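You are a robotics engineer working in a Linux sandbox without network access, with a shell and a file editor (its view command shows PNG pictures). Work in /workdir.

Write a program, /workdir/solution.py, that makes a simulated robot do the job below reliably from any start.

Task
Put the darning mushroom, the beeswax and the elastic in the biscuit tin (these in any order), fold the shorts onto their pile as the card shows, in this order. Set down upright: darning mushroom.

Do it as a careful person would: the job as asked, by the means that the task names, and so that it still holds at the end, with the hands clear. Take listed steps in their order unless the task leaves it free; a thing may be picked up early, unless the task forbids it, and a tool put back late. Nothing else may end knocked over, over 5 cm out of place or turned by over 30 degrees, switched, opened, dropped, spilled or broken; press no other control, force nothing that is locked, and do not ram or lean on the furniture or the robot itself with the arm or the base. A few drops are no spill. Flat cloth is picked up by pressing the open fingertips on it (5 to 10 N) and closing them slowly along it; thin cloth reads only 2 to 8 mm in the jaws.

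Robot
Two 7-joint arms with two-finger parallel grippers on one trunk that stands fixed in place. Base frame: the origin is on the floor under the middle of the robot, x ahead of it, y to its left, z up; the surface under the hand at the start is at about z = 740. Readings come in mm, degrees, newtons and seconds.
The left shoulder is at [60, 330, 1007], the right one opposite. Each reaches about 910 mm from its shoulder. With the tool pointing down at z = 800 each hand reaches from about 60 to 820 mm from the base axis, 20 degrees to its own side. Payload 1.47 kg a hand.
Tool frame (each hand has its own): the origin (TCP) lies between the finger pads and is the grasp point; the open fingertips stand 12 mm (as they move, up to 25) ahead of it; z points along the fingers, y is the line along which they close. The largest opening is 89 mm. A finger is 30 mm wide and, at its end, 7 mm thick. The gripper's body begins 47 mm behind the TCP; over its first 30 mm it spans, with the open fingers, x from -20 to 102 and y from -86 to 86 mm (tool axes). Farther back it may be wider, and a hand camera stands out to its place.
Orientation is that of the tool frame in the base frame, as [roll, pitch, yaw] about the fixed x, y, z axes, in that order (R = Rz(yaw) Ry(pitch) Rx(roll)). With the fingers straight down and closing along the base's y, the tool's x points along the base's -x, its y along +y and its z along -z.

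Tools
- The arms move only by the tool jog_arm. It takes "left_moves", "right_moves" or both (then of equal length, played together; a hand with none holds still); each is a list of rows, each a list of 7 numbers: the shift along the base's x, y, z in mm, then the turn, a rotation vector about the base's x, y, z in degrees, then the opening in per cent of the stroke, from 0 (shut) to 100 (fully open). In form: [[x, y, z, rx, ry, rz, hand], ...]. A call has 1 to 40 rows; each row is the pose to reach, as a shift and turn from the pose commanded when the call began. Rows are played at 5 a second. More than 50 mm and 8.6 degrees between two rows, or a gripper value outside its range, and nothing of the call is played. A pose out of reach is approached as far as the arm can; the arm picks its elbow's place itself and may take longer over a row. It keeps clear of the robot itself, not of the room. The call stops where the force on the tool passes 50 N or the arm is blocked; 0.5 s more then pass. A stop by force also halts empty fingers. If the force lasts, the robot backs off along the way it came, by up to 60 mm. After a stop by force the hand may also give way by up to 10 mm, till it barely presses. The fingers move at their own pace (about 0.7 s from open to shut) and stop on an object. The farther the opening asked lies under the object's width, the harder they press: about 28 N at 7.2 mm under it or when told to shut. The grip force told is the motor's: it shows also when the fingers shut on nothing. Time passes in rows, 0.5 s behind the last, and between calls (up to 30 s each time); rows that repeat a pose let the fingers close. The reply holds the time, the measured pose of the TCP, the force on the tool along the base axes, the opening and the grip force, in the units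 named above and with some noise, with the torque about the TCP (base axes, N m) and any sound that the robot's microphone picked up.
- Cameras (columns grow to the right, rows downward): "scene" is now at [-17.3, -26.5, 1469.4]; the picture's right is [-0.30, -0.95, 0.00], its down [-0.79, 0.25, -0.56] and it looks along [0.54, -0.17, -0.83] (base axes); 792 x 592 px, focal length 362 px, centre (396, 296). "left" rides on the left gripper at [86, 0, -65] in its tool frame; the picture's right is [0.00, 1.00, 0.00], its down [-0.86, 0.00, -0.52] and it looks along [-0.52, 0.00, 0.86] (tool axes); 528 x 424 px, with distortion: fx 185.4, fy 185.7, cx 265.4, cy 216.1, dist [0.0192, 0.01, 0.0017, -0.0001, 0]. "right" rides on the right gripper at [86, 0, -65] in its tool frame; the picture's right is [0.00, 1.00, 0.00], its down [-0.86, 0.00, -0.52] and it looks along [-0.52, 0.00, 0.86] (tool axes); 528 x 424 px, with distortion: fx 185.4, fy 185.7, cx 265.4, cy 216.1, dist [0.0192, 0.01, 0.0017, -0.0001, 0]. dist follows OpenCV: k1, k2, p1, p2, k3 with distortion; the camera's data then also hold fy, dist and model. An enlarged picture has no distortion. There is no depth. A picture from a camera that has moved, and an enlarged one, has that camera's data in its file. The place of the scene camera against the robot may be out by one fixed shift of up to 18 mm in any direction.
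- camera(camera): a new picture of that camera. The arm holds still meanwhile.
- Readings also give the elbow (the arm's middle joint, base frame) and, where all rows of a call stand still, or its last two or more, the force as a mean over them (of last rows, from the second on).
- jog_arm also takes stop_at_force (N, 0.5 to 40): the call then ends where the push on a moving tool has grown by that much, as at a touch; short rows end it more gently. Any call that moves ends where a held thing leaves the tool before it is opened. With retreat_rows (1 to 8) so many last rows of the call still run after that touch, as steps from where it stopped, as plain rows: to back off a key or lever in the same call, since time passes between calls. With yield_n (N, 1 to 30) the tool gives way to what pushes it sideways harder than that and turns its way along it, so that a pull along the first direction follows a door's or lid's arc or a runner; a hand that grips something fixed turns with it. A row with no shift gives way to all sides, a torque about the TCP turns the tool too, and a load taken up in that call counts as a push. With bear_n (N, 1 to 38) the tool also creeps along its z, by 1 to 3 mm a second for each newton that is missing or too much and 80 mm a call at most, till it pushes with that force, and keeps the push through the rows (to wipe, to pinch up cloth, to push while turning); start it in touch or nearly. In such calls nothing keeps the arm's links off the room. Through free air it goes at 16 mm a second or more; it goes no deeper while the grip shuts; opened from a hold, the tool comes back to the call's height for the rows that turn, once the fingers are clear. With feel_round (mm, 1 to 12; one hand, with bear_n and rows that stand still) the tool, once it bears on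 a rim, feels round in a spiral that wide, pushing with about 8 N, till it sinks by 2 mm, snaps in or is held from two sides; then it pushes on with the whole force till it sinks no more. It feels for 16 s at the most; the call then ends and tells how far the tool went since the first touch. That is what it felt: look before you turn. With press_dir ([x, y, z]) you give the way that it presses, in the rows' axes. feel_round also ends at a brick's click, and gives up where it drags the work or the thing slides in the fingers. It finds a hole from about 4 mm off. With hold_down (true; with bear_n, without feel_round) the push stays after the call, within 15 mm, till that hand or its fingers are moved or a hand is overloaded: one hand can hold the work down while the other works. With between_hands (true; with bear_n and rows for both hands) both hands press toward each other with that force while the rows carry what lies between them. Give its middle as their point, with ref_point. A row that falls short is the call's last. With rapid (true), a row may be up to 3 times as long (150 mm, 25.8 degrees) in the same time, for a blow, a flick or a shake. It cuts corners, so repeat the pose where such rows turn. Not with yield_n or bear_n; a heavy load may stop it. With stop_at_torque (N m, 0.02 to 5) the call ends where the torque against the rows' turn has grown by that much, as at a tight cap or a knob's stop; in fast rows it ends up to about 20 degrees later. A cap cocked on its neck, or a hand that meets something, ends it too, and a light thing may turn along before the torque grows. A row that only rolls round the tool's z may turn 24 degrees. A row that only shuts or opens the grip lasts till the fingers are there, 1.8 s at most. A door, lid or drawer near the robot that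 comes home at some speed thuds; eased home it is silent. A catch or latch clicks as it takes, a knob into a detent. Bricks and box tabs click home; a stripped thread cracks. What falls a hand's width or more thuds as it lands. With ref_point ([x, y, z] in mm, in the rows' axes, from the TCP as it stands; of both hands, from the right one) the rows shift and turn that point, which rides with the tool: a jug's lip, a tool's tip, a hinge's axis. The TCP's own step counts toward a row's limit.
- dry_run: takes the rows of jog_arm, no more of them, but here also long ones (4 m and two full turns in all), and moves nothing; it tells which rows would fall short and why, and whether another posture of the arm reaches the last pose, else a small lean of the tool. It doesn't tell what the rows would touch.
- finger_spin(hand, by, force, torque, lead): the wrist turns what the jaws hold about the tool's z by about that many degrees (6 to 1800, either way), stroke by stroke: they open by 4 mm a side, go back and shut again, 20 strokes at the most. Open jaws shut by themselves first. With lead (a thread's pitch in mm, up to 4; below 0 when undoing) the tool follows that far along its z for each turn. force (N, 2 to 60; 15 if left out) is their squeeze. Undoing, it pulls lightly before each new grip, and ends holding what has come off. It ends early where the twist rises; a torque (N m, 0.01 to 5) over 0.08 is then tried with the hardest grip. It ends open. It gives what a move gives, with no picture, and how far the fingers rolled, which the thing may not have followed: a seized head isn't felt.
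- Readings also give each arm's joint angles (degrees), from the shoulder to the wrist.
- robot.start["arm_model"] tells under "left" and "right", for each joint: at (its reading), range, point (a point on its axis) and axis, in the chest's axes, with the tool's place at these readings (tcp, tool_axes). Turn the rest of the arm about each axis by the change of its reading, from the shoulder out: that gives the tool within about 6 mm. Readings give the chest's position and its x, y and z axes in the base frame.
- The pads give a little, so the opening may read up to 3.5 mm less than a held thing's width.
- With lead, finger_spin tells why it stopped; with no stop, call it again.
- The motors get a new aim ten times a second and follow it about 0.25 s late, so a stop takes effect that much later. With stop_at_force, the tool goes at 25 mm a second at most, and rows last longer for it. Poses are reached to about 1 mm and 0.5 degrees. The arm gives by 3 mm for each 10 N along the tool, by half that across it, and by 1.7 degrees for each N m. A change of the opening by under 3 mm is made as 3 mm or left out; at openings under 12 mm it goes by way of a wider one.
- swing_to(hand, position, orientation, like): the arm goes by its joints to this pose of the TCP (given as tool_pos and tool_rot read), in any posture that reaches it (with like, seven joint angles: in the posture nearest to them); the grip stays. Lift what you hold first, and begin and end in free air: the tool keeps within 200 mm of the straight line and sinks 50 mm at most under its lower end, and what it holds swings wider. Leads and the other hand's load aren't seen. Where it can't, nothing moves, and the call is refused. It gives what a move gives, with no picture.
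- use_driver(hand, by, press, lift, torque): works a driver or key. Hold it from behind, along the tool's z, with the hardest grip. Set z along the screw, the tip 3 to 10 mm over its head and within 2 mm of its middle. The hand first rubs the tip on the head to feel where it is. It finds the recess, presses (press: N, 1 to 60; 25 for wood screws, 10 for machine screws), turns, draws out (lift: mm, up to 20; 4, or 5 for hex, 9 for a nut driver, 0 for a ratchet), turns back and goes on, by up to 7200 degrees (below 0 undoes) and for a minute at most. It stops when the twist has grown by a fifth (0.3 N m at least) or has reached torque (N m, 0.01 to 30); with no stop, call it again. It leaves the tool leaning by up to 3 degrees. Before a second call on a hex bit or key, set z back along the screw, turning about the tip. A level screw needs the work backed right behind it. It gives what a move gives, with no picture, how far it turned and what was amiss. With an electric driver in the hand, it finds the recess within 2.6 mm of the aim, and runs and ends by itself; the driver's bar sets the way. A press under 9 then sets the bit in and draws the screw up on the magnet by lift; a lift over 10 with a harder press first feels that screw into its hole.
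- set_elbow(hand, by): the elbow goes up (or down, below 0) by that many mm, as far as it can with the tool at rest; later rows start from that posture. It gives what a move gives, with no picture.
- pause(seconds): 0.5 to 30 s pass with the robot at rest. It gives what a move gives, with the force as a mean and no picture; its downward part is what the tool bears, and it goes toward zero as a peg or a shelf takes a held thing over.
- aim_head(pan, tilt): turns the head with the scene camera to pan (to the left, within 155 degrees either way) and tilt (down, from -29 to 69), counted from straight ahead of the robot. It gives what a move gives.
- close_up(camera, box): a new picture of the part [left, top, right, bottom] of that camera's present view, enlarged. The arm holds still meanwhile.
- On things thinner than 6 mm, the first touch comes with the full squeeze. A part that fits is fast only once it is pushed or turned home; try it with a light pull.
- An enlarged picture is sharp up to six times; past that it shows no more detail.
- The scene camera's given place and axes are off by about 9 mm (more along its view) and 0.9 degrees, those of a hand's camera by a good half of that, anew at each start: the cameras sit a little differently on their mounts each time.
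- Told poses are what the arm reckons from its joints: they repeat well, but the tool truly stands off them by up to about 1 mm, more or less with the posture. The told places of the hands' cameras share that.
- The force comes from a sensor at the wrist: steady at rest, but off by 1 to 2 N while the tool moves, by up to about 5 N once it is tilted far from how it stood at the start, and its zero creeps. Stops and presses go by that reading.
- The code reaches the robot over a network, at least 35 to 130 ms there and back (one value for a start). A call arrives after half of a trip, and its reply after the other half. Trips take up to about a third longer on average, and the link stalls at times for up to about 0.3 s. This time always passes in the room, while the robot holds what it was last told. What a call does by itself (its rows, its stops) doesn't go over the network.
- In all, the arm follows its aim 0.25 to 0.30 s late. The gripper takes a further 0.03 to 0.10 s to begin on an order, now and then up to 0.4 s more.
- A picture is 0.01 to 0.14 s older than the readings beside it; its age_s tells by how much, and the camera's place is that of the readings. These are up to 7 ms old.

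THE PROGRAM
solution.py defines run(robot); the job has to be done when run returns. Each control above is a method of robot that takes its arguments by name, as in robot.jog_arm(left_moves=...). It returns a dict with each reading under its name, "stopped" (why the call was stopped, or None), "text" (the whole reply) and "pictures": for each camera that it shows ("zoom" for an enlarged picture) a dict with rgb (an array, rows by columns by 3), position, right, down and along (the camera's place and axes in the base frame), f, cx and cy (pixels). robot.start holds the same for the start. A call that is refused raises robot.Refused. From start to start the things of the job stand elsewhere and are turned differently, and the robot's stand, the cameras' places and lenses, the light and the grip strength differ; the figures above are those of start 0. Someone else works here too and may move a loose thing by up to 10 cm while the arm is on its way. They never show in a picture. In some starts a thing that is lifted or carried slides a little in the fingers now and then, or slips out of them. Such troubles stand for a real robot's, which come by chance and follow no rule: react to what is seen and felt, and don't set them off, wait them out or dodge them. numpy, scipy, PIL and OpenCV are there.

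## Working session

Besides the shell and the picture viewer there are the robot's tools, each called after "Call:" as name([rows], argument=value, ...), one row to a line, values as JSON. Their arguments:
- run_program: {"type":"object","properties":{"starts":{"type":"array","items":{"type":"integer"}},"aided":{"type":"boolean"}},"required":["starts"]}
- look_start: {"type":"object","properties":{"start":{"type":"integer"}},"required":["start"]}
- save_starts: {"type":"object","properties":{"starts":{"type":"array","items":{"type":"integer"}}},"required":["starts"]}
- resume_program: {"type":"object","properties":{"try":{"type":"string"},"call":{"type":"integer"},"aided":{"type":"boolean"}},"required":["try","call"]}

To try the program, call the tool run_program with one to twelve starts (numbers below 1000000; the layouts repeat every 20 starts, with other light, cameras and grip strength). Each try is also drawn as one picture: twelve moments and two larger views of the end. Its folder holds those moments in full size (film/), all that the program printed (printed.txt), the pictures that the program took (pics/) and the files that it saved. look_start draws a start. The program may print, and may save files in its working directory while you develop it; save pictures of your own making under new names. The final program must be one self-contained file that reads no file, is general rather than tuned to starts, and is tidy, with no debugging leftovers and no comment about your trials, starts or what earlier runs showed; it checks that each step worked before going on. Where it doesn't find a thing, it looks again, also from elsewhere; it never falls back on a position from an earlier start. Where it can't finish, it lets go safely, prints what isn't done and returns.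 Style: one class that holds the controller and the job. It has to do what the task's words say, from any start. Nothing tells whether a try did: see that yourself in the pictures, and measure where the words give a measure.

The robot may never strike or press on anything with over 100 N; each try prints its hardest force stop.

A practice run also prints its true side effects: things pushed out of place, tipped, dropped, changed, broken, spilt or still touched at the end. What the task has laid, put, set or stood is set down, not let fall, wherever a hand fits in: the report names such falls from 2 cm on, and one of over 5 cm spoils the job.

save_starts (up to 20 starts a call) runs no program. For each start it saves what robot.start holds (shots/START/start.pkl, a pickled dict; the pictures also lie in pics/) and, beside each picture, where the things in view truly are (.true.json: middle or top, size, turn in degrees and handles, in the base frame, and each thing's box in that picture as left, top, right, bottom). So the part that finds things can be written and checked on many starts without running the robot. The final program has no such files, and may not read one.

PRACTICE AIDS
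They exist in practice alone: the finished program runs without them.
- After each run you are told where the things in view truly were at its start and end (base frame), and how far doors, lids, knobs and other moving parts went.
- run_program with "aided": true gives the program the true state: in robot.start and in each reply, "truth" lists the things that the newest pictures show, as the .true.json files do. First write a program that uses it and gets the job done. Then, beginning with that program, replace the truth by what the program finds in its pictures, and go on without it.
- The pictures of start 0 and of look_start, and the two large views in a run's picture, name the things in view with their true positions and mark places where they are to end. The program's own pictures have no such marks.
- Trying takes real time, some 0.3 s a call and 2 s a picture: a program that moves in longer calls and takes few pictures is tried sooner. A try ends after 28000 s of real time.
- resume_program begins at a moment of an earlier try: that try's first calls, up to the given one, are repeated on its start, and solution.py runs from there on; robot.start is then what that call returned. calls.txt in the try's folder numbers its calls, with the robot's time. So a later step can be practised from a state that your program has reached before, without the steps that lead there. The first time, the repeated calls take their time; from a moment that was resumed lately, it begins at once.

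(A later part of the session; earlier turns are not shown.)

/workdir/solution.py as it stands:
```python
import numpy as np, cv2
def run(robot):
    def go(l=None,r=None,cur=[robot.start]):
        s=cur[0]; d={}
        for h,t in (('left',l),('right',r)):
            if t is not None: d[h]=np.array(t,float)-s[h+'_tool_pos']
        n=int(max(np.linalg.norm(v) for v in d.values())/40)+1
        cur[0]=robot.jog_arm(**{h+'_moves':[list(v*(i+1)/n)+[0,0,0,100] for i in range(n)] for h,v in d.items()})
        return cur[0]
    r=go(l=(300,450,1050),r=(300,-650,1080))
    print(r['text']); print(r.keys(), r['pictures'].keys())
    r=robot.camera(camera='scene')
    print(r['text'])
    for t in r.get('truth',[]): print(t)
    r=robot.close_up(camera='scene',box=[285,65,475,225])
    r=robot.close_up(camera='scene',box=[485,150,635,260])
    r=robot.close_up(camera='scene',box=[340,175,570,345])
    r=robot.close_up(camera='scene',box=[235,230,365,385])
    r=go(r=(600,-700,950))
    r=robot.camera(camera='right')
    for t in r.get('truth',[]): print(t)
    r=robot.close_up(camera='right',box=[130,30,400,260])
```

View /workdir/runs/002_start0/pics/003_zoom.png

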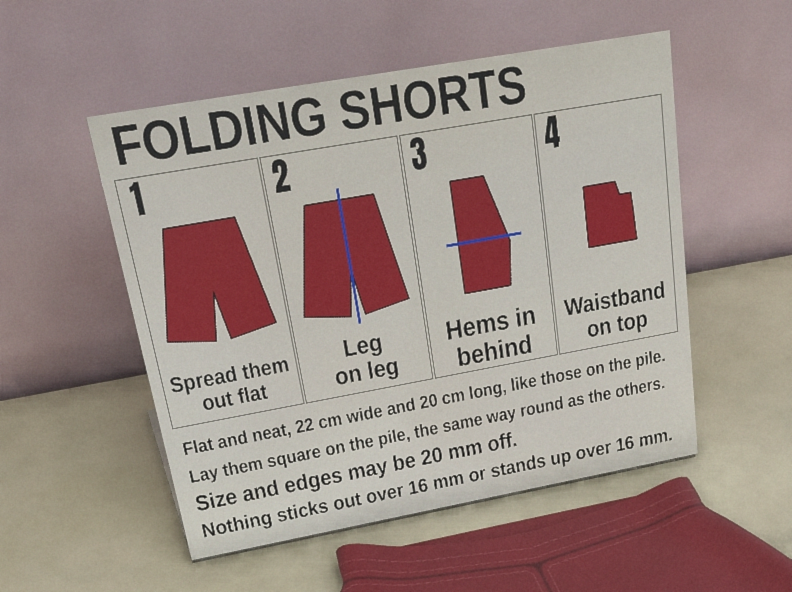

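View /workdir/runs/002_start0/pics/004_zoom.png

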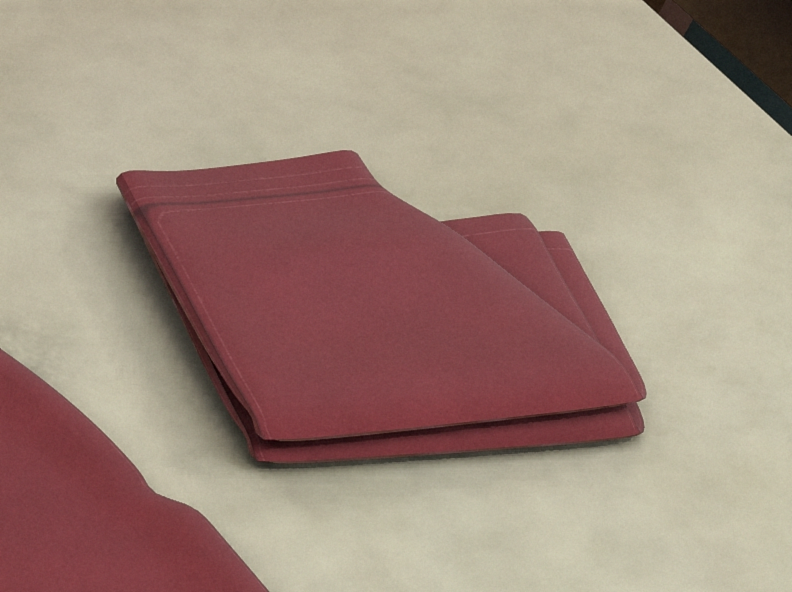

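View /workdir/runs/002_start0/pics/005_zoom.png

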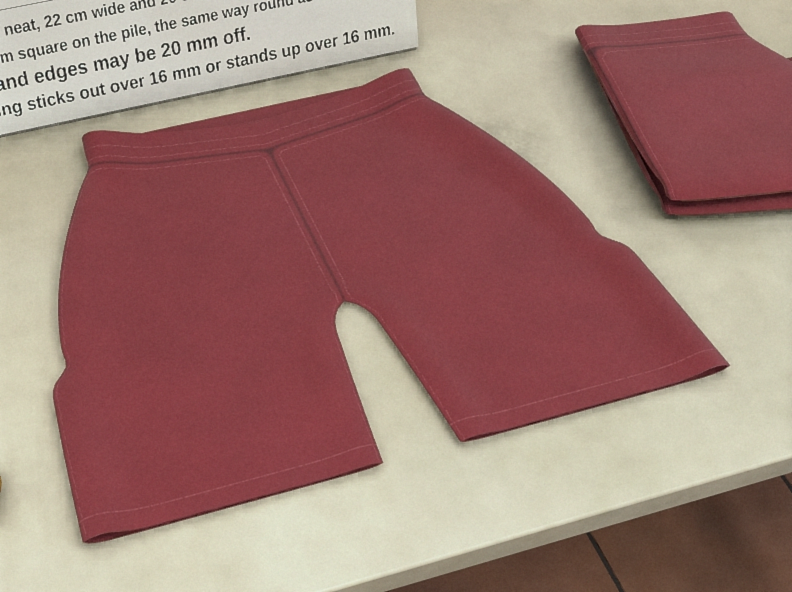

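View /workdir/runs/002_start0/pics/006_zoom.png

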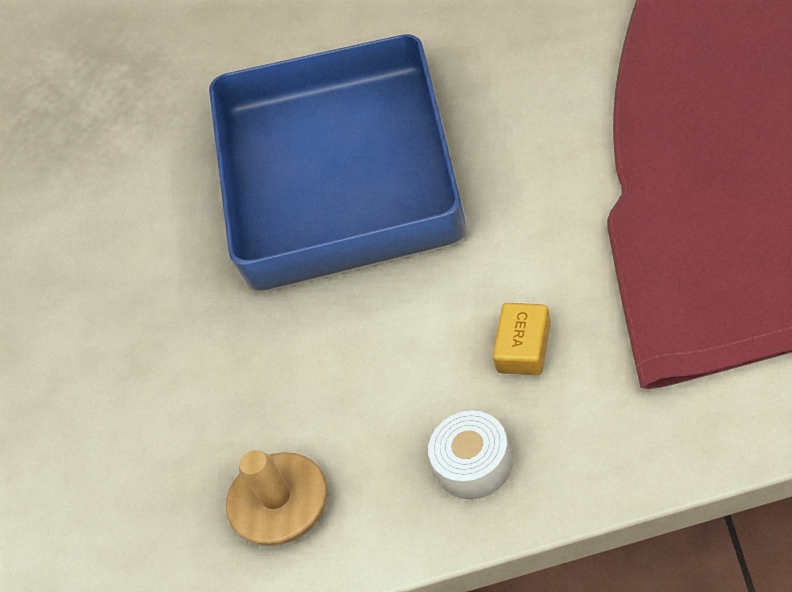

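View /workdir/runs/002_start0/pics/009_zoom.png

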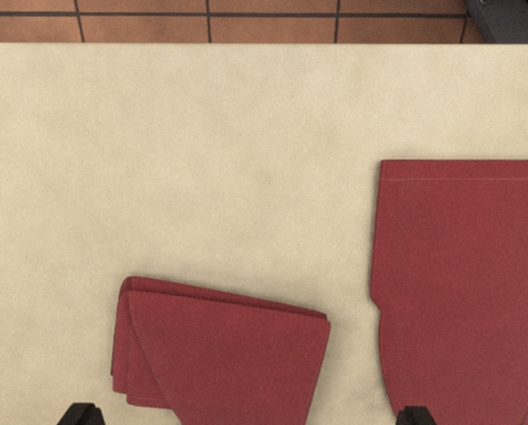

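View /workdir/runs/002_start0/film.png

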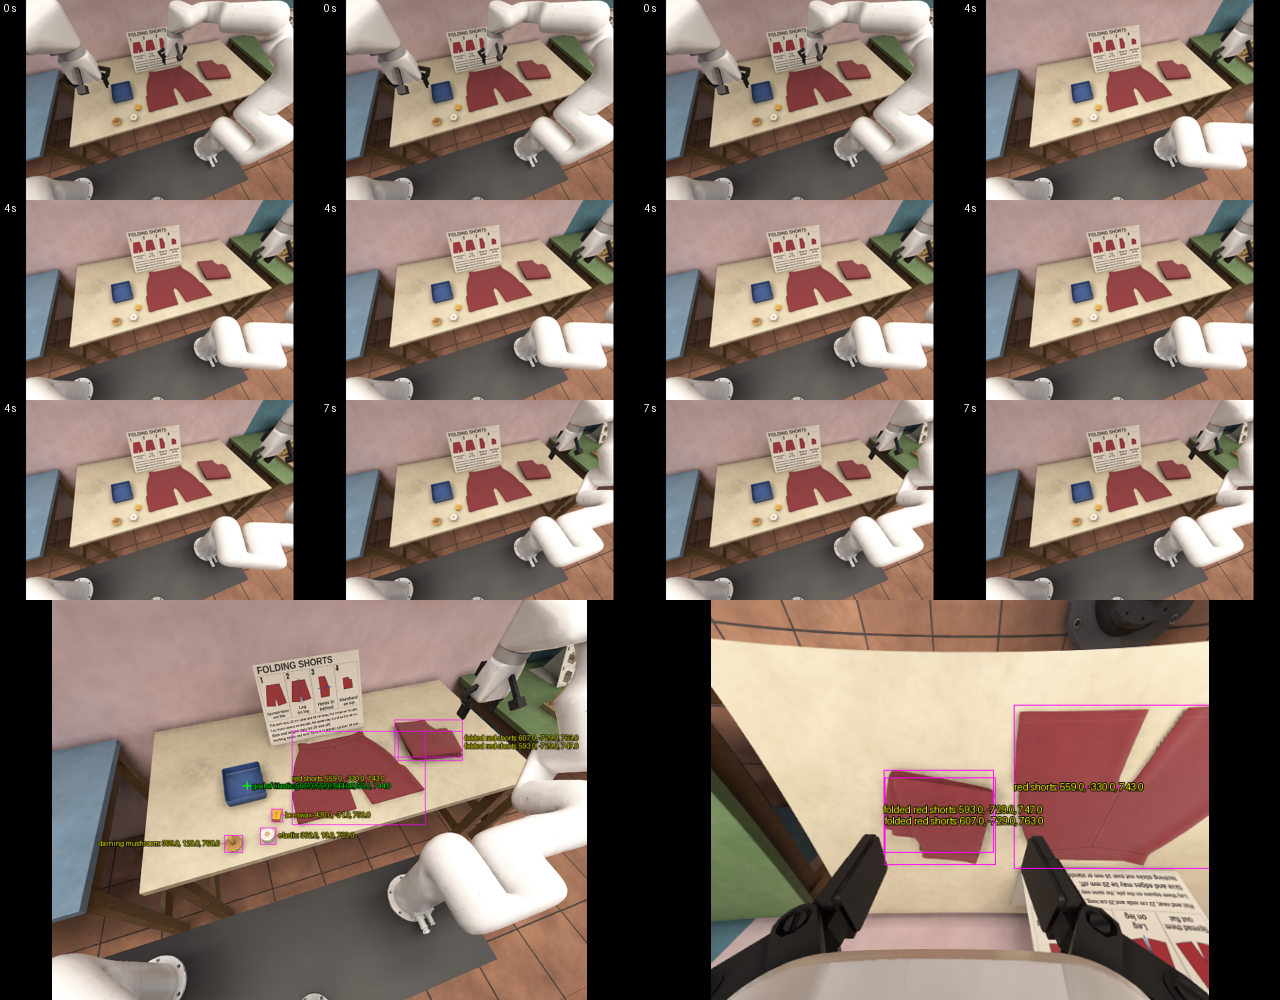

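```bash
mkdir -p /workdir/dev; cd /workdir; cat > dev/lib.py <<'E'
import time
import numpy as np, cv2
from scipy.spatial.transform import Rotation as Rot
DOWN=np.diag([-1.,1.,-1.])
def ori(yaw=0,tilt=0,az=0):
    """tool down, turned by yaw about z; then fingertips leaned by tilt toward azimuth az"""
    a=np.radians(az)
    return Rot.from_rotvec(np.radians(tilt)*np.array([np.sin(a),-np.cos(a),0])).as_matrix()@Rot.from_euler('z',yaw,degrees=True).as_matrix()@DOWN
def project(pic,P):
    d=np.asarray(P,float)-pic['position']
    z=d@pic['along']; x=d@pic['right']/z; y=d@pic['down']/z
    if 'dist' in pic and pic['dist'] is not None:
        k1,k2,p1,p2,k3=pic['dist']; r=x*x+y*y; g=1+r*(k1+r*(k2+r*k3))
        x,y=x*g+2*p1*x*y+p2*(r+2*x*x),y*g+p1*(r+2*y*y)+2*p2*x*y
    return np.stack([pic['cx']+pic['f']*x,pic['cy']+pic.get('fy',pic['f'])*y],-1)
class Dev:
    def __init__(s,robot):
        s.robot=robot; s.st=robot.start; s.n=0; s.t0=time.time()
        s.grip={h:(100 if s.st[h+'_opening']>85 else 0 if s.st[h+'_gripper_force']>5 else s.st[h+'_opening']/.888) for h in('left','right')}
        s.view=robot.start['pictures'].get('scene')
    def pos(s,h): return np.array(s.st[h+'_tool_pos'],float)
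    def rot(s,h): return Rot.from_euler('xyz',s.st[h+'_tool_rot'],degrees=True).as_matrix()
    def show(s,tag,hs):
        for h in hs: print(f"{tag} t={s.st['clock']} rt={time.time()-s.t0:.0f} {h[0]} p={s.st[h+'_tool_pos']} F={s.st[h+'_contact_force']} op={s.st[h+'_opening']} gf={s.st[h+'_gripper_force']} j={[int(j) for j in s.st[h+'_joint angles']]} stop={s.st['stopped']}")
    def play(s,paths,tag='',**kw):
        """paths: hand -> list of (p,R,g), one per row"""
        n=len(next(iter(paths.values())))
        for a in range(0,n,40):
            m={}
            for h,path in paths.items():
                p0,R0=s.pos(h),s.rot(h)
                m[h+'_moves']=[[*map(float,p-p0),*map(float,Rot.from_matrix(R@R0.T).as_rotvec(degrees=True)),float(g)] for p,R,g in path[a:a+40]]
                s.grip[h]=m[h+'_moves'][-1][6]
            s.st=s.robot.jog_arm(**m,**kw)
            if s.st['stopped']: break
        s.show(tag,paths)
        return s.st
    def go(s,left=None,right=None,step=40,tag='go',hold=0,**kw):
        """each: list of waypoints (p,R,g) with None = keep"""
        W={h:(w if isinstance(w,list) else [w]) for h,w in(('left',left),('right',right)) if w is not None}
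        cur={h:(s.pos(h),s.rot(h),s.grip[h]) for h in W}; paths={h:[] for h in W}
        for i in range(len(next(iter(W.values())))):
            nx={}
            for h in W:
                w=tuple(W[h][i])+(None,)*3
                nx[h]=(cur[h][0] if w[0] is None else np.array(w[0],float),cur[h][1] if w[1] is None else w[1],cur[h][2] if w[2] is None else w[2])
            rv={h:Rot.from_matrix(nx[h][1]@cur[h][1].T).as_rotvec() for h in W}
            n=max(1,*[int(np.ceil(max(np.linalg.norm(nx[h][0]-cur[h][0])/step,np.degrees(np.linalg.norm(rv[h]))/7.5))) for h in W])
            for h in W:
                for k in range(1,n+1):
                    t=k/n
                    paths[h].append((cur[h][0]+t*(nx[h][0]-cur[h][0]),Rot.from_rotvec(rv[h]*t).as_matrix()@cur[h][1],cur[h][2]+t*(nx[h][2]-cur[h][2])))
            cur=nx
        for h in W: paths[h]+=[paths[h][-1]]*hold
        return s.play(paths,tag,**kw)
    def rel(s,h,d,g=None,**kw): return s.go(**{h:(s.pos(h)+d,None,g)},**kw)
    def touch(s,h,depth=40,force=3):
        return s.rel(h,[0,0,-depth],step=5,stop_at_force=force,tag='touch')
    def pinch(s,h,n=10,bear=7,**kw):
        g=s.grip[h]
        rows=[[0]*6+[g]]*3+[[0]*6+[g*(1-(i+1)/n)] for i in range(n)]+[[0]*7]*3
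        s.st=s.robot.jog_arm(**{h+'_moves':rows},bear_n=bear,**kw); s.grip[h]=0; s.show('pinch',[h])
    def fingers(s,h,g,n=4):
        g0=s.grip[h]
        s.st=s.robot.jog_arm(**{h+'_moves':[[0]*6+[g0+(g-g0)*(i+1)/n] for i in range(n)]}); s.grip[h]=g; s.show('fingers',[h])
    def truth(s,r=None,name='red shorts'):
        for t in (r or s.st).get('truth',[]):
            if t['name']==name: return t
    def snap(s,c,half=330,tag=''):
        if s.view is None: s.view=s.robot.camera(camera='scene')['pictures']['scene']
        u=project(s.view,c); r=half*s.view['f']/np.linalg.norm(np.array(c)-s.view['position'])
        H,Wd=s.view['rgb'].shape[:2]
        r=s.robot.close_up(camera='scene',box=[int(max(0,u[0]-r)),int(max(0,u[1]-.75*r)),int(min(Wd,u[0]+r)),int(min(H,u[1]+.75*r))])
        t=s.truth(r)
        print('SNAP',tag,t and {k:t[k] for k in t if k not in('name','corners')})
        return r
    def cam(s,c): return s.robot.camera(camera=c)
E
cat > dev/mk.sh <<'E'
#!/bin/bash
cd /workdir; cat dev/lib.py - > solution.py
E
chmod +x dev/mk.sh
cat > dev/mont.py <<'E'
import sys,glob,cv2,numpy as np,os
# mont.py [run] [cols] [scale] [from] [to]
a=sys.argv[1:]
run=a[0] if a and a[0]!='-' else sorted(glob.glob('/workdir/runs/*'))[-1]
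if not os.path.isdir(run): run=glob.glob(f'/workdir/runs/{run}*')[0]
cols=int(a[1]) if len(a)>1 else 3; sc=float(a[2]) if len(a)>2 else .65
fs=[f for f in sorted(glob.glob(run+'/pics/*.png')) if not os.path.basename(f).startswith('000')]
if len(a)>3: fs=fs[int(a[3]):(int(a[4]) if len(a)>4 else None)]
W,H=int(792*sc),int(592*sc); ims=[]
for f in fs:
    im=cv2.resize(cv2.imread(f),(W,H),interpolation=cv2.INTER_AREA); cv2.putText(im,os.path.basename(f)[:-4],(5,18),0,.55,(0,255,255),2); ims.append(im)
while len(ims)%cols: ims.append(np.zeros_like(ims[0]))
cv2.imwrite('/workdir/view/m.png',np.vstack([np.hstack(ims[i:i+cols]) for i in range(0,len(ims),cols)])); print(run,len(fs))
E
dev/mk.sh <<'E'
def run(robot):
    d=Dev(robot); cx,cy=559,-130; C=(cx,cy,780)
    d.go(left=((300,450,1050),),right=((cx-20,cy+200,820),ori(0),60))
    d.go(right=((cx-20,cy+200,775),))
    d.touch('right')
    d.snap(C)
    d.pinch('right')
    d.snap(C); d.cam('right')
    d.rel('right',[0,-20,80],step=20)
    d.snap(C)
    d.rel('right',[0,-180,90],step=20)
    d.snap(C)
    d.rel('right',[0,-120,-50],step=20)
    d.snap(C)
    d.rel('right',[0,-80,-100],step=20)
    d.snap(C)
    d.fingers('right',60)
    d.rel('right',[0,0,100])
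    d.go(right=((450,-550,1000),ori(-30)))
    d.snap(C)
E
```

```text
(no output)
```

Call:
run_program(starts=[1], aided=true)

```text
start 1: the program ran to its end; ended at 25 s after 19 calls; force stops 0; side effects: none; picture: runs/003_start1/film.png
truly, at the start (base frame, mm): darning mushroom middle [408.0, 166.0, 768.0], turned 1.0 degrees; biscuit tin top [529.0, 319.0, 744.0], turned 142.0 degrees; beeswax middle [580.0, 140.0, 750.0], turned 11.0 degrees; elastic middle [369.0, 298.0, 753.0], turned -14.0 degrees; red shorts middle [559.0, -130.0, 743.0], its own corners (two of the hem, then the upper outer ends) [[378.0, 110.0, 748.0], [378.0, -370.0, 748.0], [742.0, -278.0, 748.0], [741.0, 14.0, 752.0]], the middle of its top edge [742.0, -130.0, 742.0], 100% lying open; biscuit tin middle [529.0, 319.0, 757.0], turned 142.0 degrees; card middle [888.0, -126.0, 873.0], turned -95.0 degrees
truly, at the end (base frame, mm): darning mushroom middle [408.0, 166.0, 768.0], turned 1.0 degrees; biscuit tin top [529.0, 319.0, 744.0], turned 142.0 degrees; beeswax middle [580.0, 140.0, 750.0], turned 11.0 degrees; elastic middle [369.0, 298.0, 753.0], turned -14.0 degrees; red shorts middle [561.0, -220.0, 749.0], its own corners (two of the hem, then the upper outer ends) [[544.0, -191.0, 763.0], [377.0, -350.0, 746.0], [740.0, -253.0, 746.0], [675.0, -198.0, 745.0]], the middle of its top edge [736.0, -121.0, 761.0], 50% lying open; folded red shorts middle [602.0, -535.0, 763.0], turned -85.0 degrees; folded red shorts middle [589.0, -548.0, 747.0], turned -88.0 degrees; biscuit tin middle [529.0, 319.0, 757.0], turned 142.0 degrees
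e': [560.0, -130.0, 743.0], 'top_z': 759.0, 'own_corners': [[379.0, 111.0, 746.0], [378.0, -370.0, 747.0], [742.0, -278.0, 748.0], [741.0, 14.0, 751.0]], 'lies_open': 1.0, 'neck': [742.0, -130.0, 742.0]}
pinch t=10.5 rt=26 r p=[540.9, 70.1, 768.8] F=[0.7, -1.2, 6.2] op=10.0 gf=25.1 j=[24, 45, 19, 87, -18, 50, -129] stop=None
SNAP  {'centre': [559.0, -110.0, 743.0], 'top_z': 761.0, 'own_corners': [[392.0, 133.0, 742.0], [377.0, -350.0, 747.0], [738.0, -260.0, 747.0], [742.0, 33.0, 751.0]], 'lies_open': 1.0, 'neck': [741.0, -112.0, 742.0]}
go t=12.2 rt=34 r p=[538.7, 50.2, 844.0] F=[-0.1, -0.2, -0.6] op=9.2 gf=21.9 j=[20, 36, 22, 89, -15, 57, -132] stop=None
SNAP  {'centre': [559.0, -110.0, 752.0], 'top_z': 833.0, 'own_corners': [[440.0, 133.0, 742.0], [377.0, -350.0, 746.0], [740.0, -253.0, 747.0], [733.0, 36.0, 761.0]], 'lies_open': 0.95, 'neck': [736.0, -104.0, 742.0]}
go t=15.1 rt=42 r p=[539.0, -129.7, 934.0] F=[0.0, 0.0, -0.7] op=9.2 gf=22.3 j=[1, 12, 23, 108, -5, 60, -153] stop=None
SNAP  {'centre': [559.0, -165.0, 774.0], 'top_z': 923.0, 'own_corners': [[537.0, -61.0, 795.0], [377.0, -350.0, 746.0], [740.0, -253.0, 747.0], [674.0, -186.0, 784.0]], 'lies_open': 0.61, 'neck': [737.0, -105.0, 742.0]}
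go t=17.1 rt=48 r p=[539.3, -249.4, 884.1] F=[0.0, 0.3, -0.2] op=9.2 gf=22.5 j=[-7, 9, 18, 120, -3, 50, -167] stop=None
SNAP  {'centre': [562.0, -199.0, 764.0], 'top_z': 873.0, 'own_corners': [[547.0, -157.0, 765.0], [377.0, -350.0, 746.0], [740.0, -253.0, 747.0], [674.0, -197.0, 744.0]], 'lies_open': 0.53, 'neck': [736.0, -104.0, 741.0]}
go t=19.2 rt=55 r p=[539.3, -329.8, 784.0] F=[-0.1, 0.6, -0.1] op=9.2 gf=22.1 j=[-13, 19, 13, 126, -7, 35, -174] stop=None
SNAP  {'centre': [561.0, -220.0, 750.0], 'top_z': 779.0, 'own_corners': [[545.0, -194.0, 764.0], [377.0, -350.0, 746.0], [740.0, -253.0, 747.0], [675.0, -198.0, 745.0]], 'lies_open': 0.5, 'neck': [736.0, -121.0, 761.0]}
fingers t=21.2 rt=61 r p=[539.1, -330.1, 783.9] F=[-0.2, 0.1, 0.2] op=53.2 gf=0.1 j=[-13, 19, 13, 126, -7, 35, -174] stop=None
go t=22.4 rt=64 r p=[538.8, -329.3, 884.6] F=[-0.3, 0.2, 0.1] op=53.2 gf=0.0 j=[-31, 8, 32, 122, -6, 50, -175] stop=None
go t=24.5 rt=66 r p=[450.0, -549.8, 999.5] F=[-0.2, 0.4, 0.0] op=53.2 gf=0.2 j=[-127, 23, 107, 116, -22, 71, -161] stop=None
SNAP  {'centre': [561.0, -220.0, 749.0], 'top_z': 779.0, 'own_corners': [[544.0, -191.0, 763.0], [377.0, -350.0, 746.0], [740.0, -253.0, 746.0], [675.0, -198.0, 745.0]], 'lies_open': 0.5, 'neck': [736.0, -121.0, 761.0]}
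```

```bash
cd /workdir; python3 dev/mont.py; cat $(ls -d runs/* | tail -1)/printed.txt
```

```text
/workdir/runs/003_start1 8
go t=2.8 rt=4 l p=[300.6, 450.0, 1049.6] F=[0.2, 0.1, -0.1] op=88.7 gf=0.0 j=[42, -63, -38, 135, -34, 99, -164] stop=None
go t=2.8 rt=4 r p=[539.1, 69.9, 819.9] F=[0.2, -0.3, 0.0] op=53.6 gf=0.1 j=[23, 40, 21, 86, -16, 56, -130] stop=None
go t=3.8 rt=5 r p=[539.4, 70.4, 775.8] F=[0.1, -0.2, 0.4] op=53.6 gf=0.0 j=[24, 45, 20, 86, -17, 51, -129] stop=None
touch t=5.2 rt=8 r p=[539.7, 70.6, 765.2] F=[0.1, -0.3, 1.6] op=54.1 gf=0.0 j=[24, 46, 19, 86, -18, 50, -129] stop=stopped in row 4 (right hand): the force on the tool changed by as much as was asked; the commanded pose now lies on the row's line, as far along as the tool got
SNAP  {'centre': [560.0, -130.0, 743.0], 'top_z': 759.0, 'own_corners': [[379.0, 111.0, 746.0], [378.0, -370.0, 747.0], [742.0, -278.0, 748.0], [741.0, 14.0, 751.0]], 'lies_open': 1.0, 'neck': [742.0, -130.0, 742.0]}
pinch t=10.5 rt=26 r p=[540.9, 70.1, 768.8] F=[0.7, -1.2, 6.2] op=10.0 gf=25.1 j=[24, 45, 19, 87, -18, 50, -129] stop=None
SNAP  {'centre': [559.0, -110.0, 743.0], 'top_z': 761.0, 'own_corners': [[392.0, 133.0, 742.0], [377.0, -350.0, 747.0], [738.0, -260.0, 747.0], [742.0, 33.0, 751.0]], 'lies_open': 1.0, 'neck': [741.0, -112.0, 742.0]}
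go t=12.2 rt=34 r p=[538.7, 50.2, 844.0] F=[-0.1, -0.2, -0.6] op=9.2 gf=21.9 j=[20, 36, 22, 89, -15, 57, -132] stop=None
SNAP  {'centre': [559.0, -110.0, 752.0], 'top_z': 833.0, 'own_corners': [[440.0, 133.0, 742.0], [377.0, -350.0, 746.0], [740.0, -253.0, 747.0], [733.0, 36.0, 761.0]], 'lies_open': 0.95, 'neck': [736.0, -104.0, 742.0]}
go t=15.1 rt=42 r p=[539.0, -129.7, 934.0] F=[0.0, 0.0, -0.7] op=9.2 gf=22.3 j=[1, 12, 23, 108, -5, 60, -153] stop=None
SNAP  {'centre': [559.0, -165.0, 774.0], 'top_z': 923.0, 'own_corners': [[537.0, -61.0, 795.0], [377.0, -350.0, 746.0], [740.0, -253.0, 747.0], [674.0, -186.0, 784.0]], 'lies_open': 0.61, 'neck': [737.0, -105.0, 742.0]}
go t=17.1 rt=48 r p=[539.3, -249.4, 884.1] F=[0.0, 0.3, -0.2] op=9.2 gf=22.5 j=[-7, 9, 18, 120, -3, 50, -167] stop=None
SNAP  {'centre': [562.0, -199.0, 764.0], 'top_z': 873.0, 'own_corners': [[547.0, -157.0, 765.0], [377.0, -350.0, 746.0], [740.0, -253.0, 747.0], [674.0, -197.0, 744.0]], 'lies_open': 0.53, 'neck': [736.0, -104.0, 741.0]}
go t=19.2 rt=55 r p=[539.3, -329.8, 784.0] F=[-0.1, 0.6, -0.1] op=9.2 gf=22.1 j=[-13, 19, 13, 126, -7, 35, -174] stop=None
SNAP  {'centre': [561.0, -220.0, 750.0], 'top_z': 779.0, 'own_corners': [[545.0, -194.0, 764.0], [377.0, -350.0, 746.0], [740.0, -253.0, 747.0], [675.0, -198.0, 745.0]], 'lies_open': 0.5, 'neck': [736.0, -121.0, 761.0]}
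fingers t=21.2 rt=61 r p=[539.1, -330.1, 783.9] F=[-0.2, 0.1, 0.2] op=53.2 gf=0.1 j=[-13, 19, 13, 126, -7, 35, -174] stop=None
go t=22.4 rt=64 r p=[538.8, -329.3, 884.6] F=[-0.3, 0.2, 0.1] op=53.2 gf=0.0 j=[-31, 8, 32, 122, -6, 50, -175] stop=None
go t=24.5 rt=66 r p=[450.0, -549.8, 999.5] F=[-0.2, 0.4, 0.0] op=53.2 gf=0.2 j=[-127, 23, 107, 116, -22, 71, -161] stop=None
SNAP  {'centre': [561.0, -220.0, 749.0], 'top_z': 779.0, 'own_corners': [[544.0, -191.0, 763.0], [377.0, -350.0, 746.0], [740.0, -253.0, 746.0], [675.0, -198.0, 745.0]], 'lies_open': 0.5, 'neck': [736.0, -121.0, 761.0]}
```

View /workdir/view/m.png

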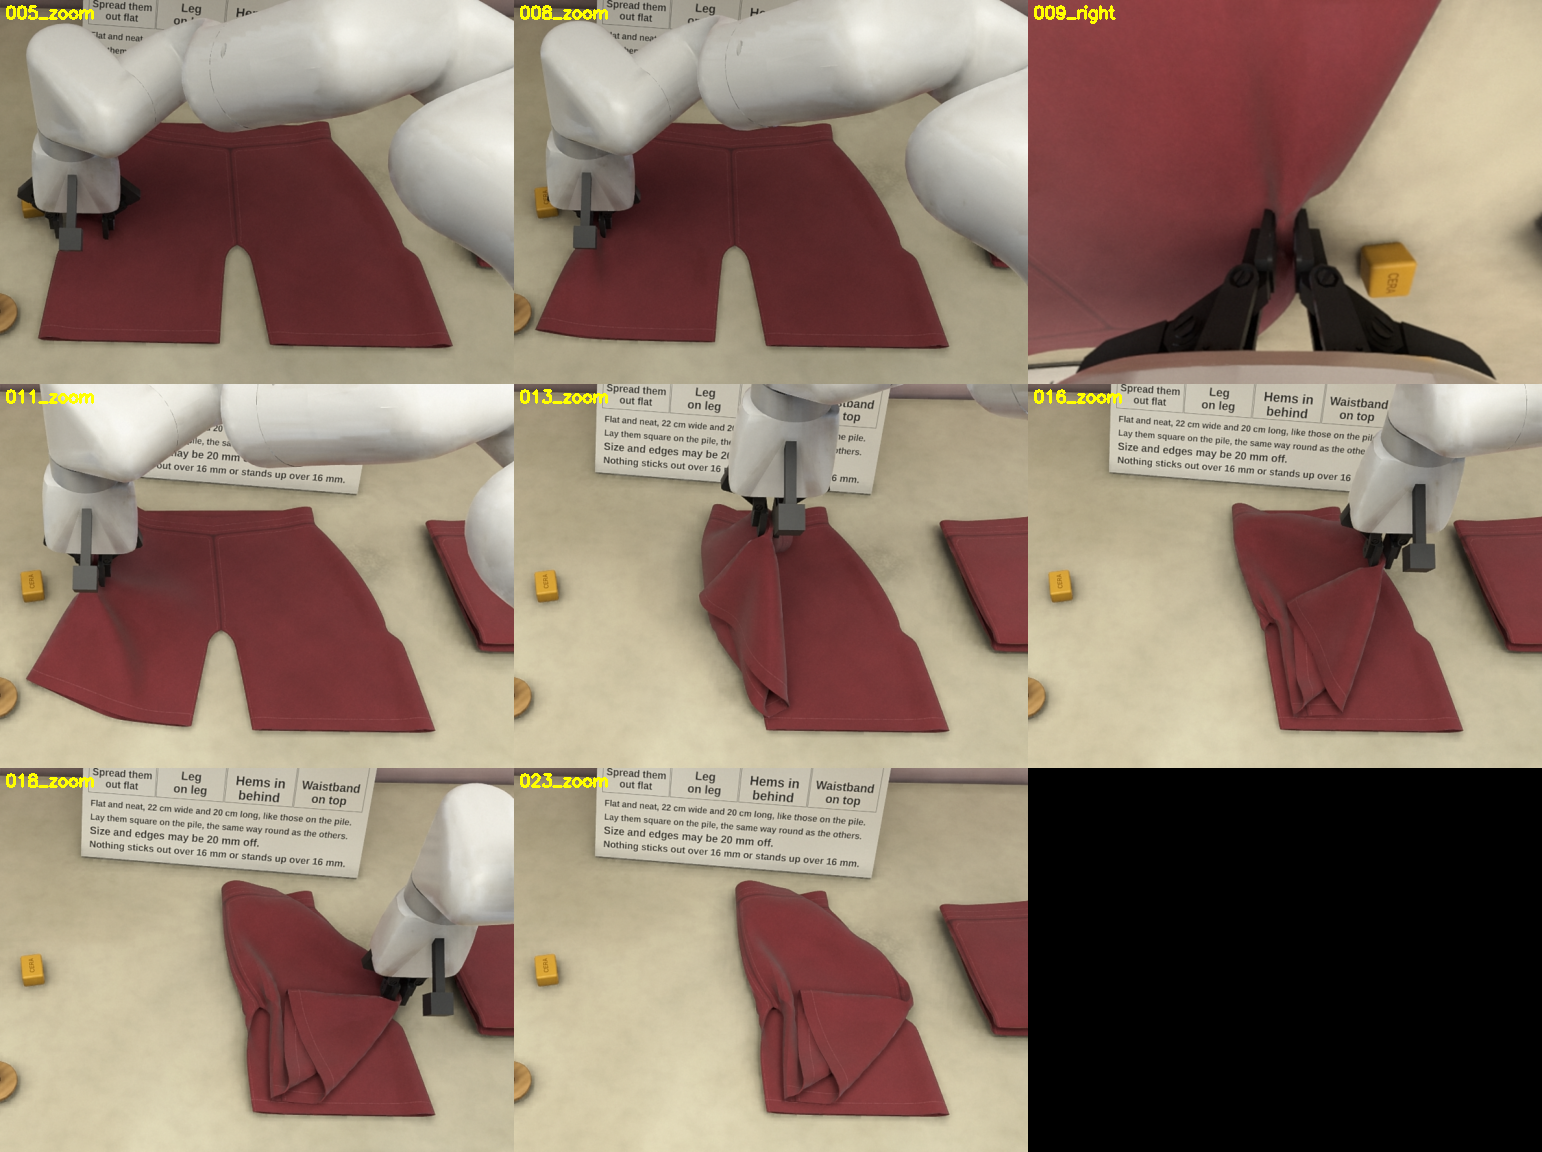

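```bash
cd /workdir; cat > dev/ortho.py <<'E'
import sys,json,cv2,numpy as np
sys.path.insert(0,'/workdir/dev')
from lib import project
def load(f):
    p=json.load(open(f[:-4]+'.json')); p={k:(np.array(v) if isinstance(v,list) else v) for k,v in p.items()}
    p['rgb']=cv2.imread(f)[:,:,::-1].copy(); return p
def ortho(p,c,z,half=(250,300),s=1.3,grid=True):
    xs=c[0]+half[0]-np.arange(int(2*half[0]*s))/s; ys=c[1]+half[1]-np.arange(int(2*half[1]*s))/s
    X,Y=np.meshgrid(xs,ys,indexing='ij'); u=project(p,np.stack([X,Y,X*0+z],-1)).astype('f4')
    im=cv2.remap(p['rgb'],u[...,0],u[...,1],cv2.INTER_LINEAR)[:,:,::-1].copy()
    if grid:
        o=im.copy()
        for x in range(int(xs[-1]//50+1)*50,int(xs[0]),50):
            r=int(round((xs[0]-x)*s)); cv2.line(o,(0,r),(im.shape[1],r),(255,255,0),1); cv2.putText(im,str(x),(0,r-2),0,.4,(255,0,0),1)
        for y in range(int(ys[-1]//50+1)*50,int(ys[0]),50):
            r=int(round((ys[0]-y)*s)); cv2.line(o,(r,0),(r,im.shape[0]),(255,255,0),1); cv2.putText(im,str(y),(r+1,12),0,.4,(255,0,0),1)
        im=cv2.addWeighted(im,.7,o,.3,0)
    return im
E
python3 -c "
import sys; sys.path.insert(0,'dev')
from ortho import *
a=ortho(load('runs/002_start0/pics/005_zoom.png'),(559,-330),745,(220,280),1.5)
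b=ortho(load('runs/002_start0/pics/008_right.png'),(600,-730),768,(165,165),2)
cv2.imwrite('view/o.png',np.hstack([a,b]))
"
```

```text
(no output)
```

View /workdir/view/o.png

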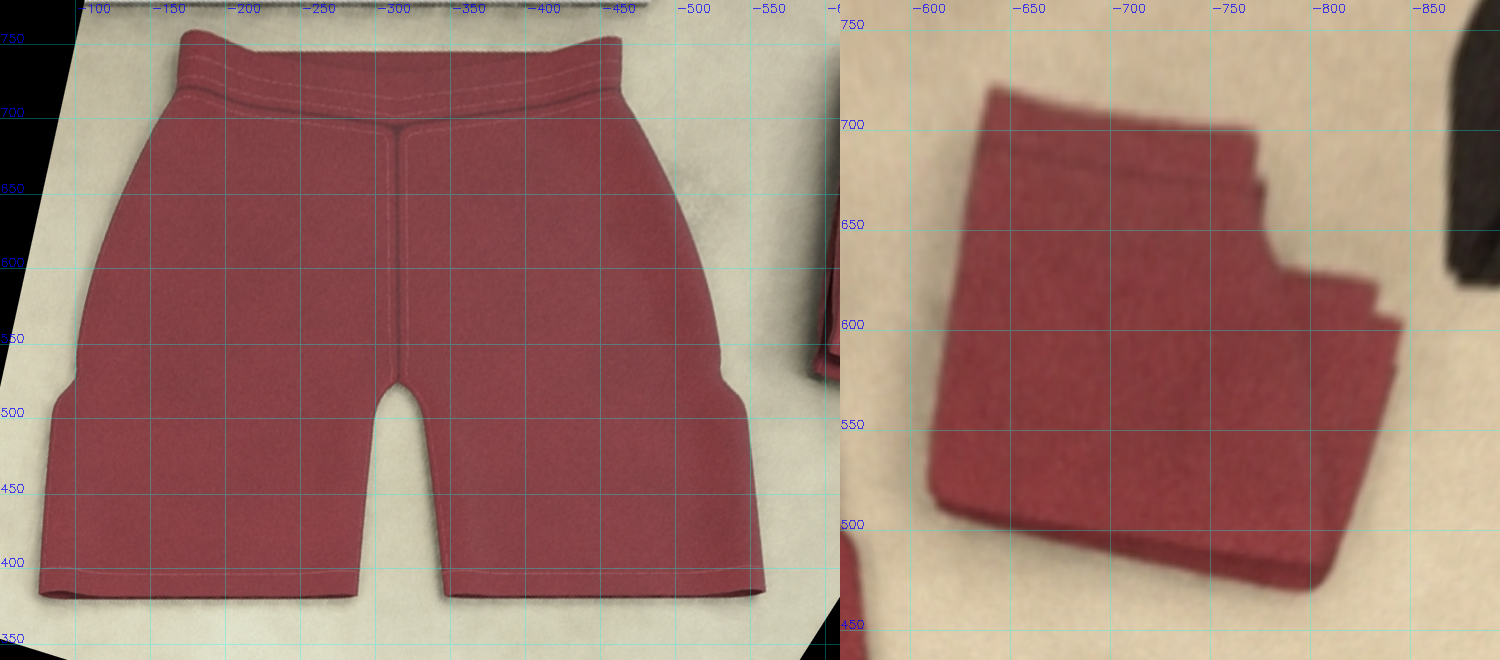

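```bash
cd /workdir; cat >> dev/lib.py <<'E'
    def pinch2(s,hs,n=8,bear=7,**kw):
        m={}
        for h in hs:
            g=s.grip[h]; m[h+'_moves']=[[0]*6+[g]]*2+[[0]*6+[g*(1-(i+1)/n)] for i in range(n)]+[[0]*7]*3; s.grip[h]=0
        s.st=s.robot.jog_arm(**m,bear_n=bear,**kw); s.show('pinch',hs)
    def open2(s,hs,g,n=4):
        s.st=s.robot.jog_arm(**{h+'_moves':[[0]*6+[s.grip[h]+(g-s.grip[h])*(i+1)/n] for i in range(n)] for h in hs})
        for h in hs: s.grip[h]=g
        s.show('open',hs)
E
dev/mk.sh <<'E'
def run(robot):
    d=Dev(robot); cx,cy=559,-130; C=(cx,cy+100,800)
    H=np.array([cx-160,cy+238,0.]); W=np.array([cx+160,cy+146,0.]); Z=np.array([0,0,1.])
    d.go(left=(H+830*Z,ori(0),50),right=(W+830*Z,ori(0,20,0),50))
    d.go(left=(H+775*Z,),right=(W+778*Z,))
    d.touch('left'); d.touch('right')
    d.cam('left'); d.cam('right')
    d.pinch2(['left','right'],press_dir=[0,0,-1])
    d.cam('left'); d.cam('right'); d.snap(C,400)
    yf=cy+200; dx=-40
    L=[];R=[]
    for a in (15,30,45,60):
        t=a/60; y0=cy+15+t*(yf-cy-15); r=np.radians(a)
        L.append(((H[0]+dx*t,y0+220*np.cos(r),767+200*np.sin(r)),))
        R.append(((W[0]+dx*t,y0+128*np.cos(r),767+115*np.sin(r)),))
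    d.go(left=L,right=R,step=20)
    d.snap(C,400)
E
```

```text
(no output)
```

Call:
run_program(starts=[13], aided=true)

```text
start 13: the program ran to its end; ended at 19 s after 12 calls; force stops 0; side effects: school shorts is still touched; picture: runs/004_start13/film.png
truly, at the start (base frame, mm): darning mushroom middle [368.0, 395.0, 768.0], turned 82.0 degrees; biscuit tin top [595.0, 255.0, 744.0], turned -90.0 degrees; beeswax middle [451.0, 305.0, 750.0], turned 122.0 degrees; elastic middle [339.0, 233.0, 753.0], turned 135.0 degrees; red shorts middle [559.0, -130.0, 743.0], its own corners (two of the hem, then the upper outer ends) [[378.0, 110.0, 748.0], [378.0, -370.0, 748.0], [742.0, -278.0, 748.0], [741.0, 15.0, 752.0]], the middle of its top edge [742.0, -130.0, 742.0], 100% lying open; biscuit tin middle [595.0, 255.0, 757.0], turned -90.0 degrees
truly, at the end (base frame, mm): darning mushroom middle [368.0, 395.0, 768.0], turned 82.0 degrees; beeswax middle [451.0, 305.0, 750.0], turned 122.0 degrees; elastic middle [339.0, 233.0, 753.0], turned 135.0 degrees; red shorts middle [524.0, 26.0, 776.0], its own corners (two of the hem, then the upper outer ends) [[336.0, 181.0, 913.0], [361.0, -216.0, 747.0], [713.0, -96.0, 747.0], [698.0, 135.0, 841.0]], the middle of its top edge [704.0, 49.0, 742.0], 84% lying open; biscuit tin middle [595.0, 255.0, 757.0], turned -90.0 degrees; card middle [880.0, -24.0, 873.0], turned -89.0 degrees
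go t=2.5 rt=1 l p=[399.2, 108.6, 829.7] F=[0.4, 0.1, 0.3] op=44.7 gf=0.2 j=[84, 1, -51, 141, 2, 38, -148] stop=None
go t=2.5 rt=1 r p=[718.8, 16.3, 830.4] F=[-0.3, 0.4, 0.7] op=44.1 gf=0.1 j=[26, 52, 4, 67, -19, 44, -138] stop=None
go t=3.9 rt=3 l p=[398.0, 107.9, 775.1] F=[-0.3, 0.0, 0.0] op=44.7 gf=0.0 j=[82, 14, -47, 142, 21, 30, -162] stop=None
go t=3.9 rt=3 r p=[719.1, 16.1, 777.1] F=[0.0, 0.1, 0.0] op=44.1 gf=0.0 j=[27, 57, 3, 67, -20, 39, -136] stop=None
touch t=5.3 rt=7 l p=[399.6, 107.6, 766.2] F=[0.1, 0.2, 1.7] op=44.7 gf=0.0 j=[80, 16, -44, 141, 24, 28, -164] stop=stopped in row 4 (left hand): the force on the tool changed by as much as was asked; the commanded pose now lies on the row's line, as far along as the tool got
touch t=6.8 rt=11 r p=[719.8, 16.7, 770.0] F=[0.2, -0.1, 1.4] op=44.1 gf=0.3 j=[27, 58, 3, 67, -20, 38, -136] stop=stopped in row 4 (right hand): the force on the tool changed by as much as was asked; the commanded pose now lies on the row's line, as far along as the tool got
pinch t=15.6 rt=45 l p=[401.5, 107.2, 767.7] F=[1.0, 0.7, 6.4] op=8.0 gf=6.1 j=[80, 15, -44, 141, 23, 28, -163] stop=None
pinch t=15.6 rt=45 r p=[720.5, 15.7, 770.6] F=[-0.9, -0.8, 6.5] op=7.1 gf=3.6 j=[27, 58, 4, 67, -20, 38, -136] stop=None
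SNAP  {'centre': [563.0, -115.0, 743.0], 'top_z': 758.0, 'own_corners': [[381.0, 109.0, 745.0], [385.0, -359.0, 747.0], [747.0, -260.0, 747.0], [741.0, 20.0, 750.0]], 'lies_open': 1.0, 'neck': [745.0, -113.0, 742.0]}
go t=19.1 rt=61 l p=[356.4, 180.2, 936.9] F=[0.5, -0.4, -0.9] op=2.3 gf=27.6 j=[71, -33, -40, 145, -24, 63, -132] stop=None
go t=19.1 rt=61 r p=[677.7, 134.7, 861.3] F=[-0.7, -0.1, -0.5] op=2.7 gf=26.8 j=[38, 62, 5, 44, -20, 59, -131] stop=None
SNAP  {'centre': [524.0, 26.0, 776.0], 'top_z': 925.0, 'own_corners': [[336.0, 181.0, 913.0], [361.0, -216.0, 747.0], [713.0, -96.0, 747.0], [698.0, 135.0, 841.0]], 'lies_open': 0.84, 'neck': [704.0, 49.0, 742.0]}
```

```bash
cd /workdir; python3 dev/mont.py; head -8 $(ls -d runs/* | tail -1)/printed.txt | cut -c1-170
```

```text
/workdir/runs/004_start13 6
go t=2.5 rt=1 l p=[399.2, 108.6, 829.7] F=[0.4, 0.1, 0.3] op=44.7 gf=0.2 j=[84, 1, -51, 141, 2, 38, -148] stop=None
go t=2.5 rt=1 r p=[718.8, 16.3, 830.4] F=[-0.3, 0.4, 0.7] op=44.1 gf=0.1 j=[26, 52, 4, 67, -19, 44, -138] stop=None
go t=3.9 rt=3 l p=[398.0, 107.9, 775.1] F=[-0.3, 0.0, 0.0] op=44.7 gf=0.0 j=[82, 14, -47, 142, 21, 30, -162] stop=None
go t=3.9 rt=3 r p=[719.1, 16.1, 777.1] F=[0.0, 0.1, 0.0] op=44.1 gf=0.0 j=[27, 57, 3, 67, -20, 39, -136] stop=None
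touch t=5.3 rt=7 l p=[399.6, 107.6, 766.2] F=[0.1, 0.2, 1.7] op=44.7 gf=0.0 j=[80, 16, -44, 141, 24, 28, -164] stop=stopped in row 4 (left hand): the force on the tool ch
touch t=6.8 rt=11 r p=[719.8, 16.7, 770.0] F=[0.2, -0.1, 1.4] op=44.1 gf=0.3 j=[27, 58, 3, 67, -20, 38, -136] stop=stopped in row 4 (right hand): the force on the tool ch
pinch t=15.6 rt=45 l p=[401.5, 107.2, 767.7] F=[1.0, 0.7, 6.4] op=8.0 gf=6.1 j=[80, 15, -44, 141, 23, 28, -163] stop=None
pinch t=15.6 rt=45 r p=[720.5, 15.7, 770.6] F=[-0.9, -0.8, 6.5] op=7.1 gf=3.6 j=[27, 58, 4, 67, -20, 38, -136] stop=None
```

View /workdir/view/m.png

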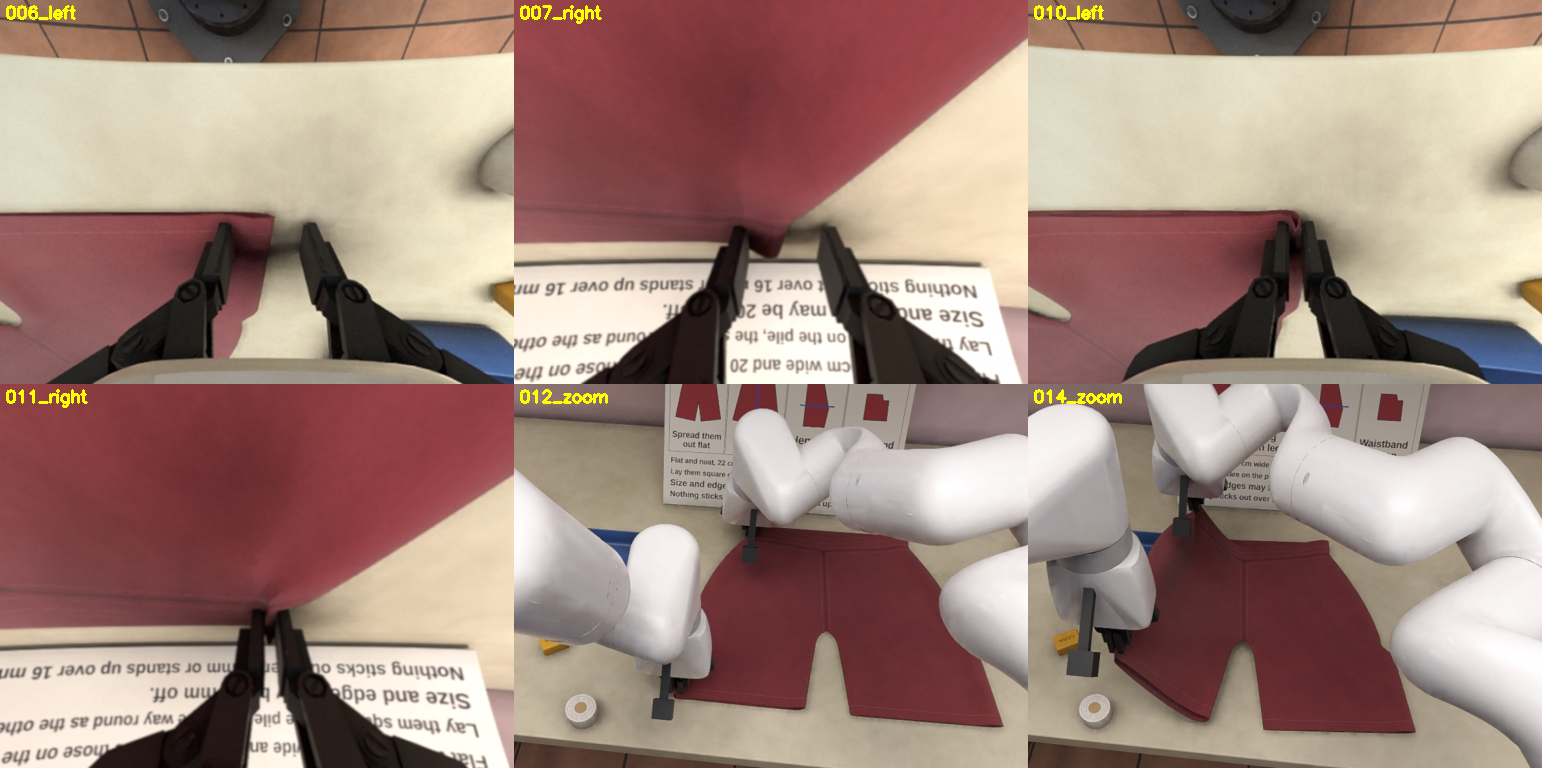

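```bash
cd /workdir; sed -i 's/ stop={s.st\[.stopped.\]}")/ {str(s.st[\x27stopped\x27] or \x27\x27)[:70]}")/' dev/lib.py; dev/mk.sh <<'E'
def run(robot):
    d=Dev(robot); C=(540,-50,800)
    L=[];R=[]
    Hc=np.array([364,22.]); He=np.array([381,-198.]); Wc=np.array([681,45.]); We=np.array([690,-83.])
    for a in (75,90,105,120,135,150,165,177):
        r=np.radians(a); t=(a-60)/120
        h=Hc-(He-Hc)*np.cos(r); w=Wc-(We-Wc)*np.cos(r)
        L.append(((*h,772+185*np.sin(r)),ori(4,25*t,-90)))
        R.append(((*w,775+100*np.sin(r)),ori(0,20,0)))
    d.go(left=L[:4],right=R[:4],step=20)
    d.snap(C,400)
    d.go(left=L[4:],right=R[4:],step=20)
    d.snap(C,400); d.cam('left'); d.cam('right')
    d.open2(['left','right'],40)
    d.go(left=[(d.pos('left')+[0,0,60],),((300,250,1000),ori(0)),((300,450,1000),)],right=[(d.pos('right')+[0,0,60],),((550,-250,1000),ori(-20)),((450,-550,1000),ori(-50))])
    d.snap(C,300)
E
```

```text
(no output)
```

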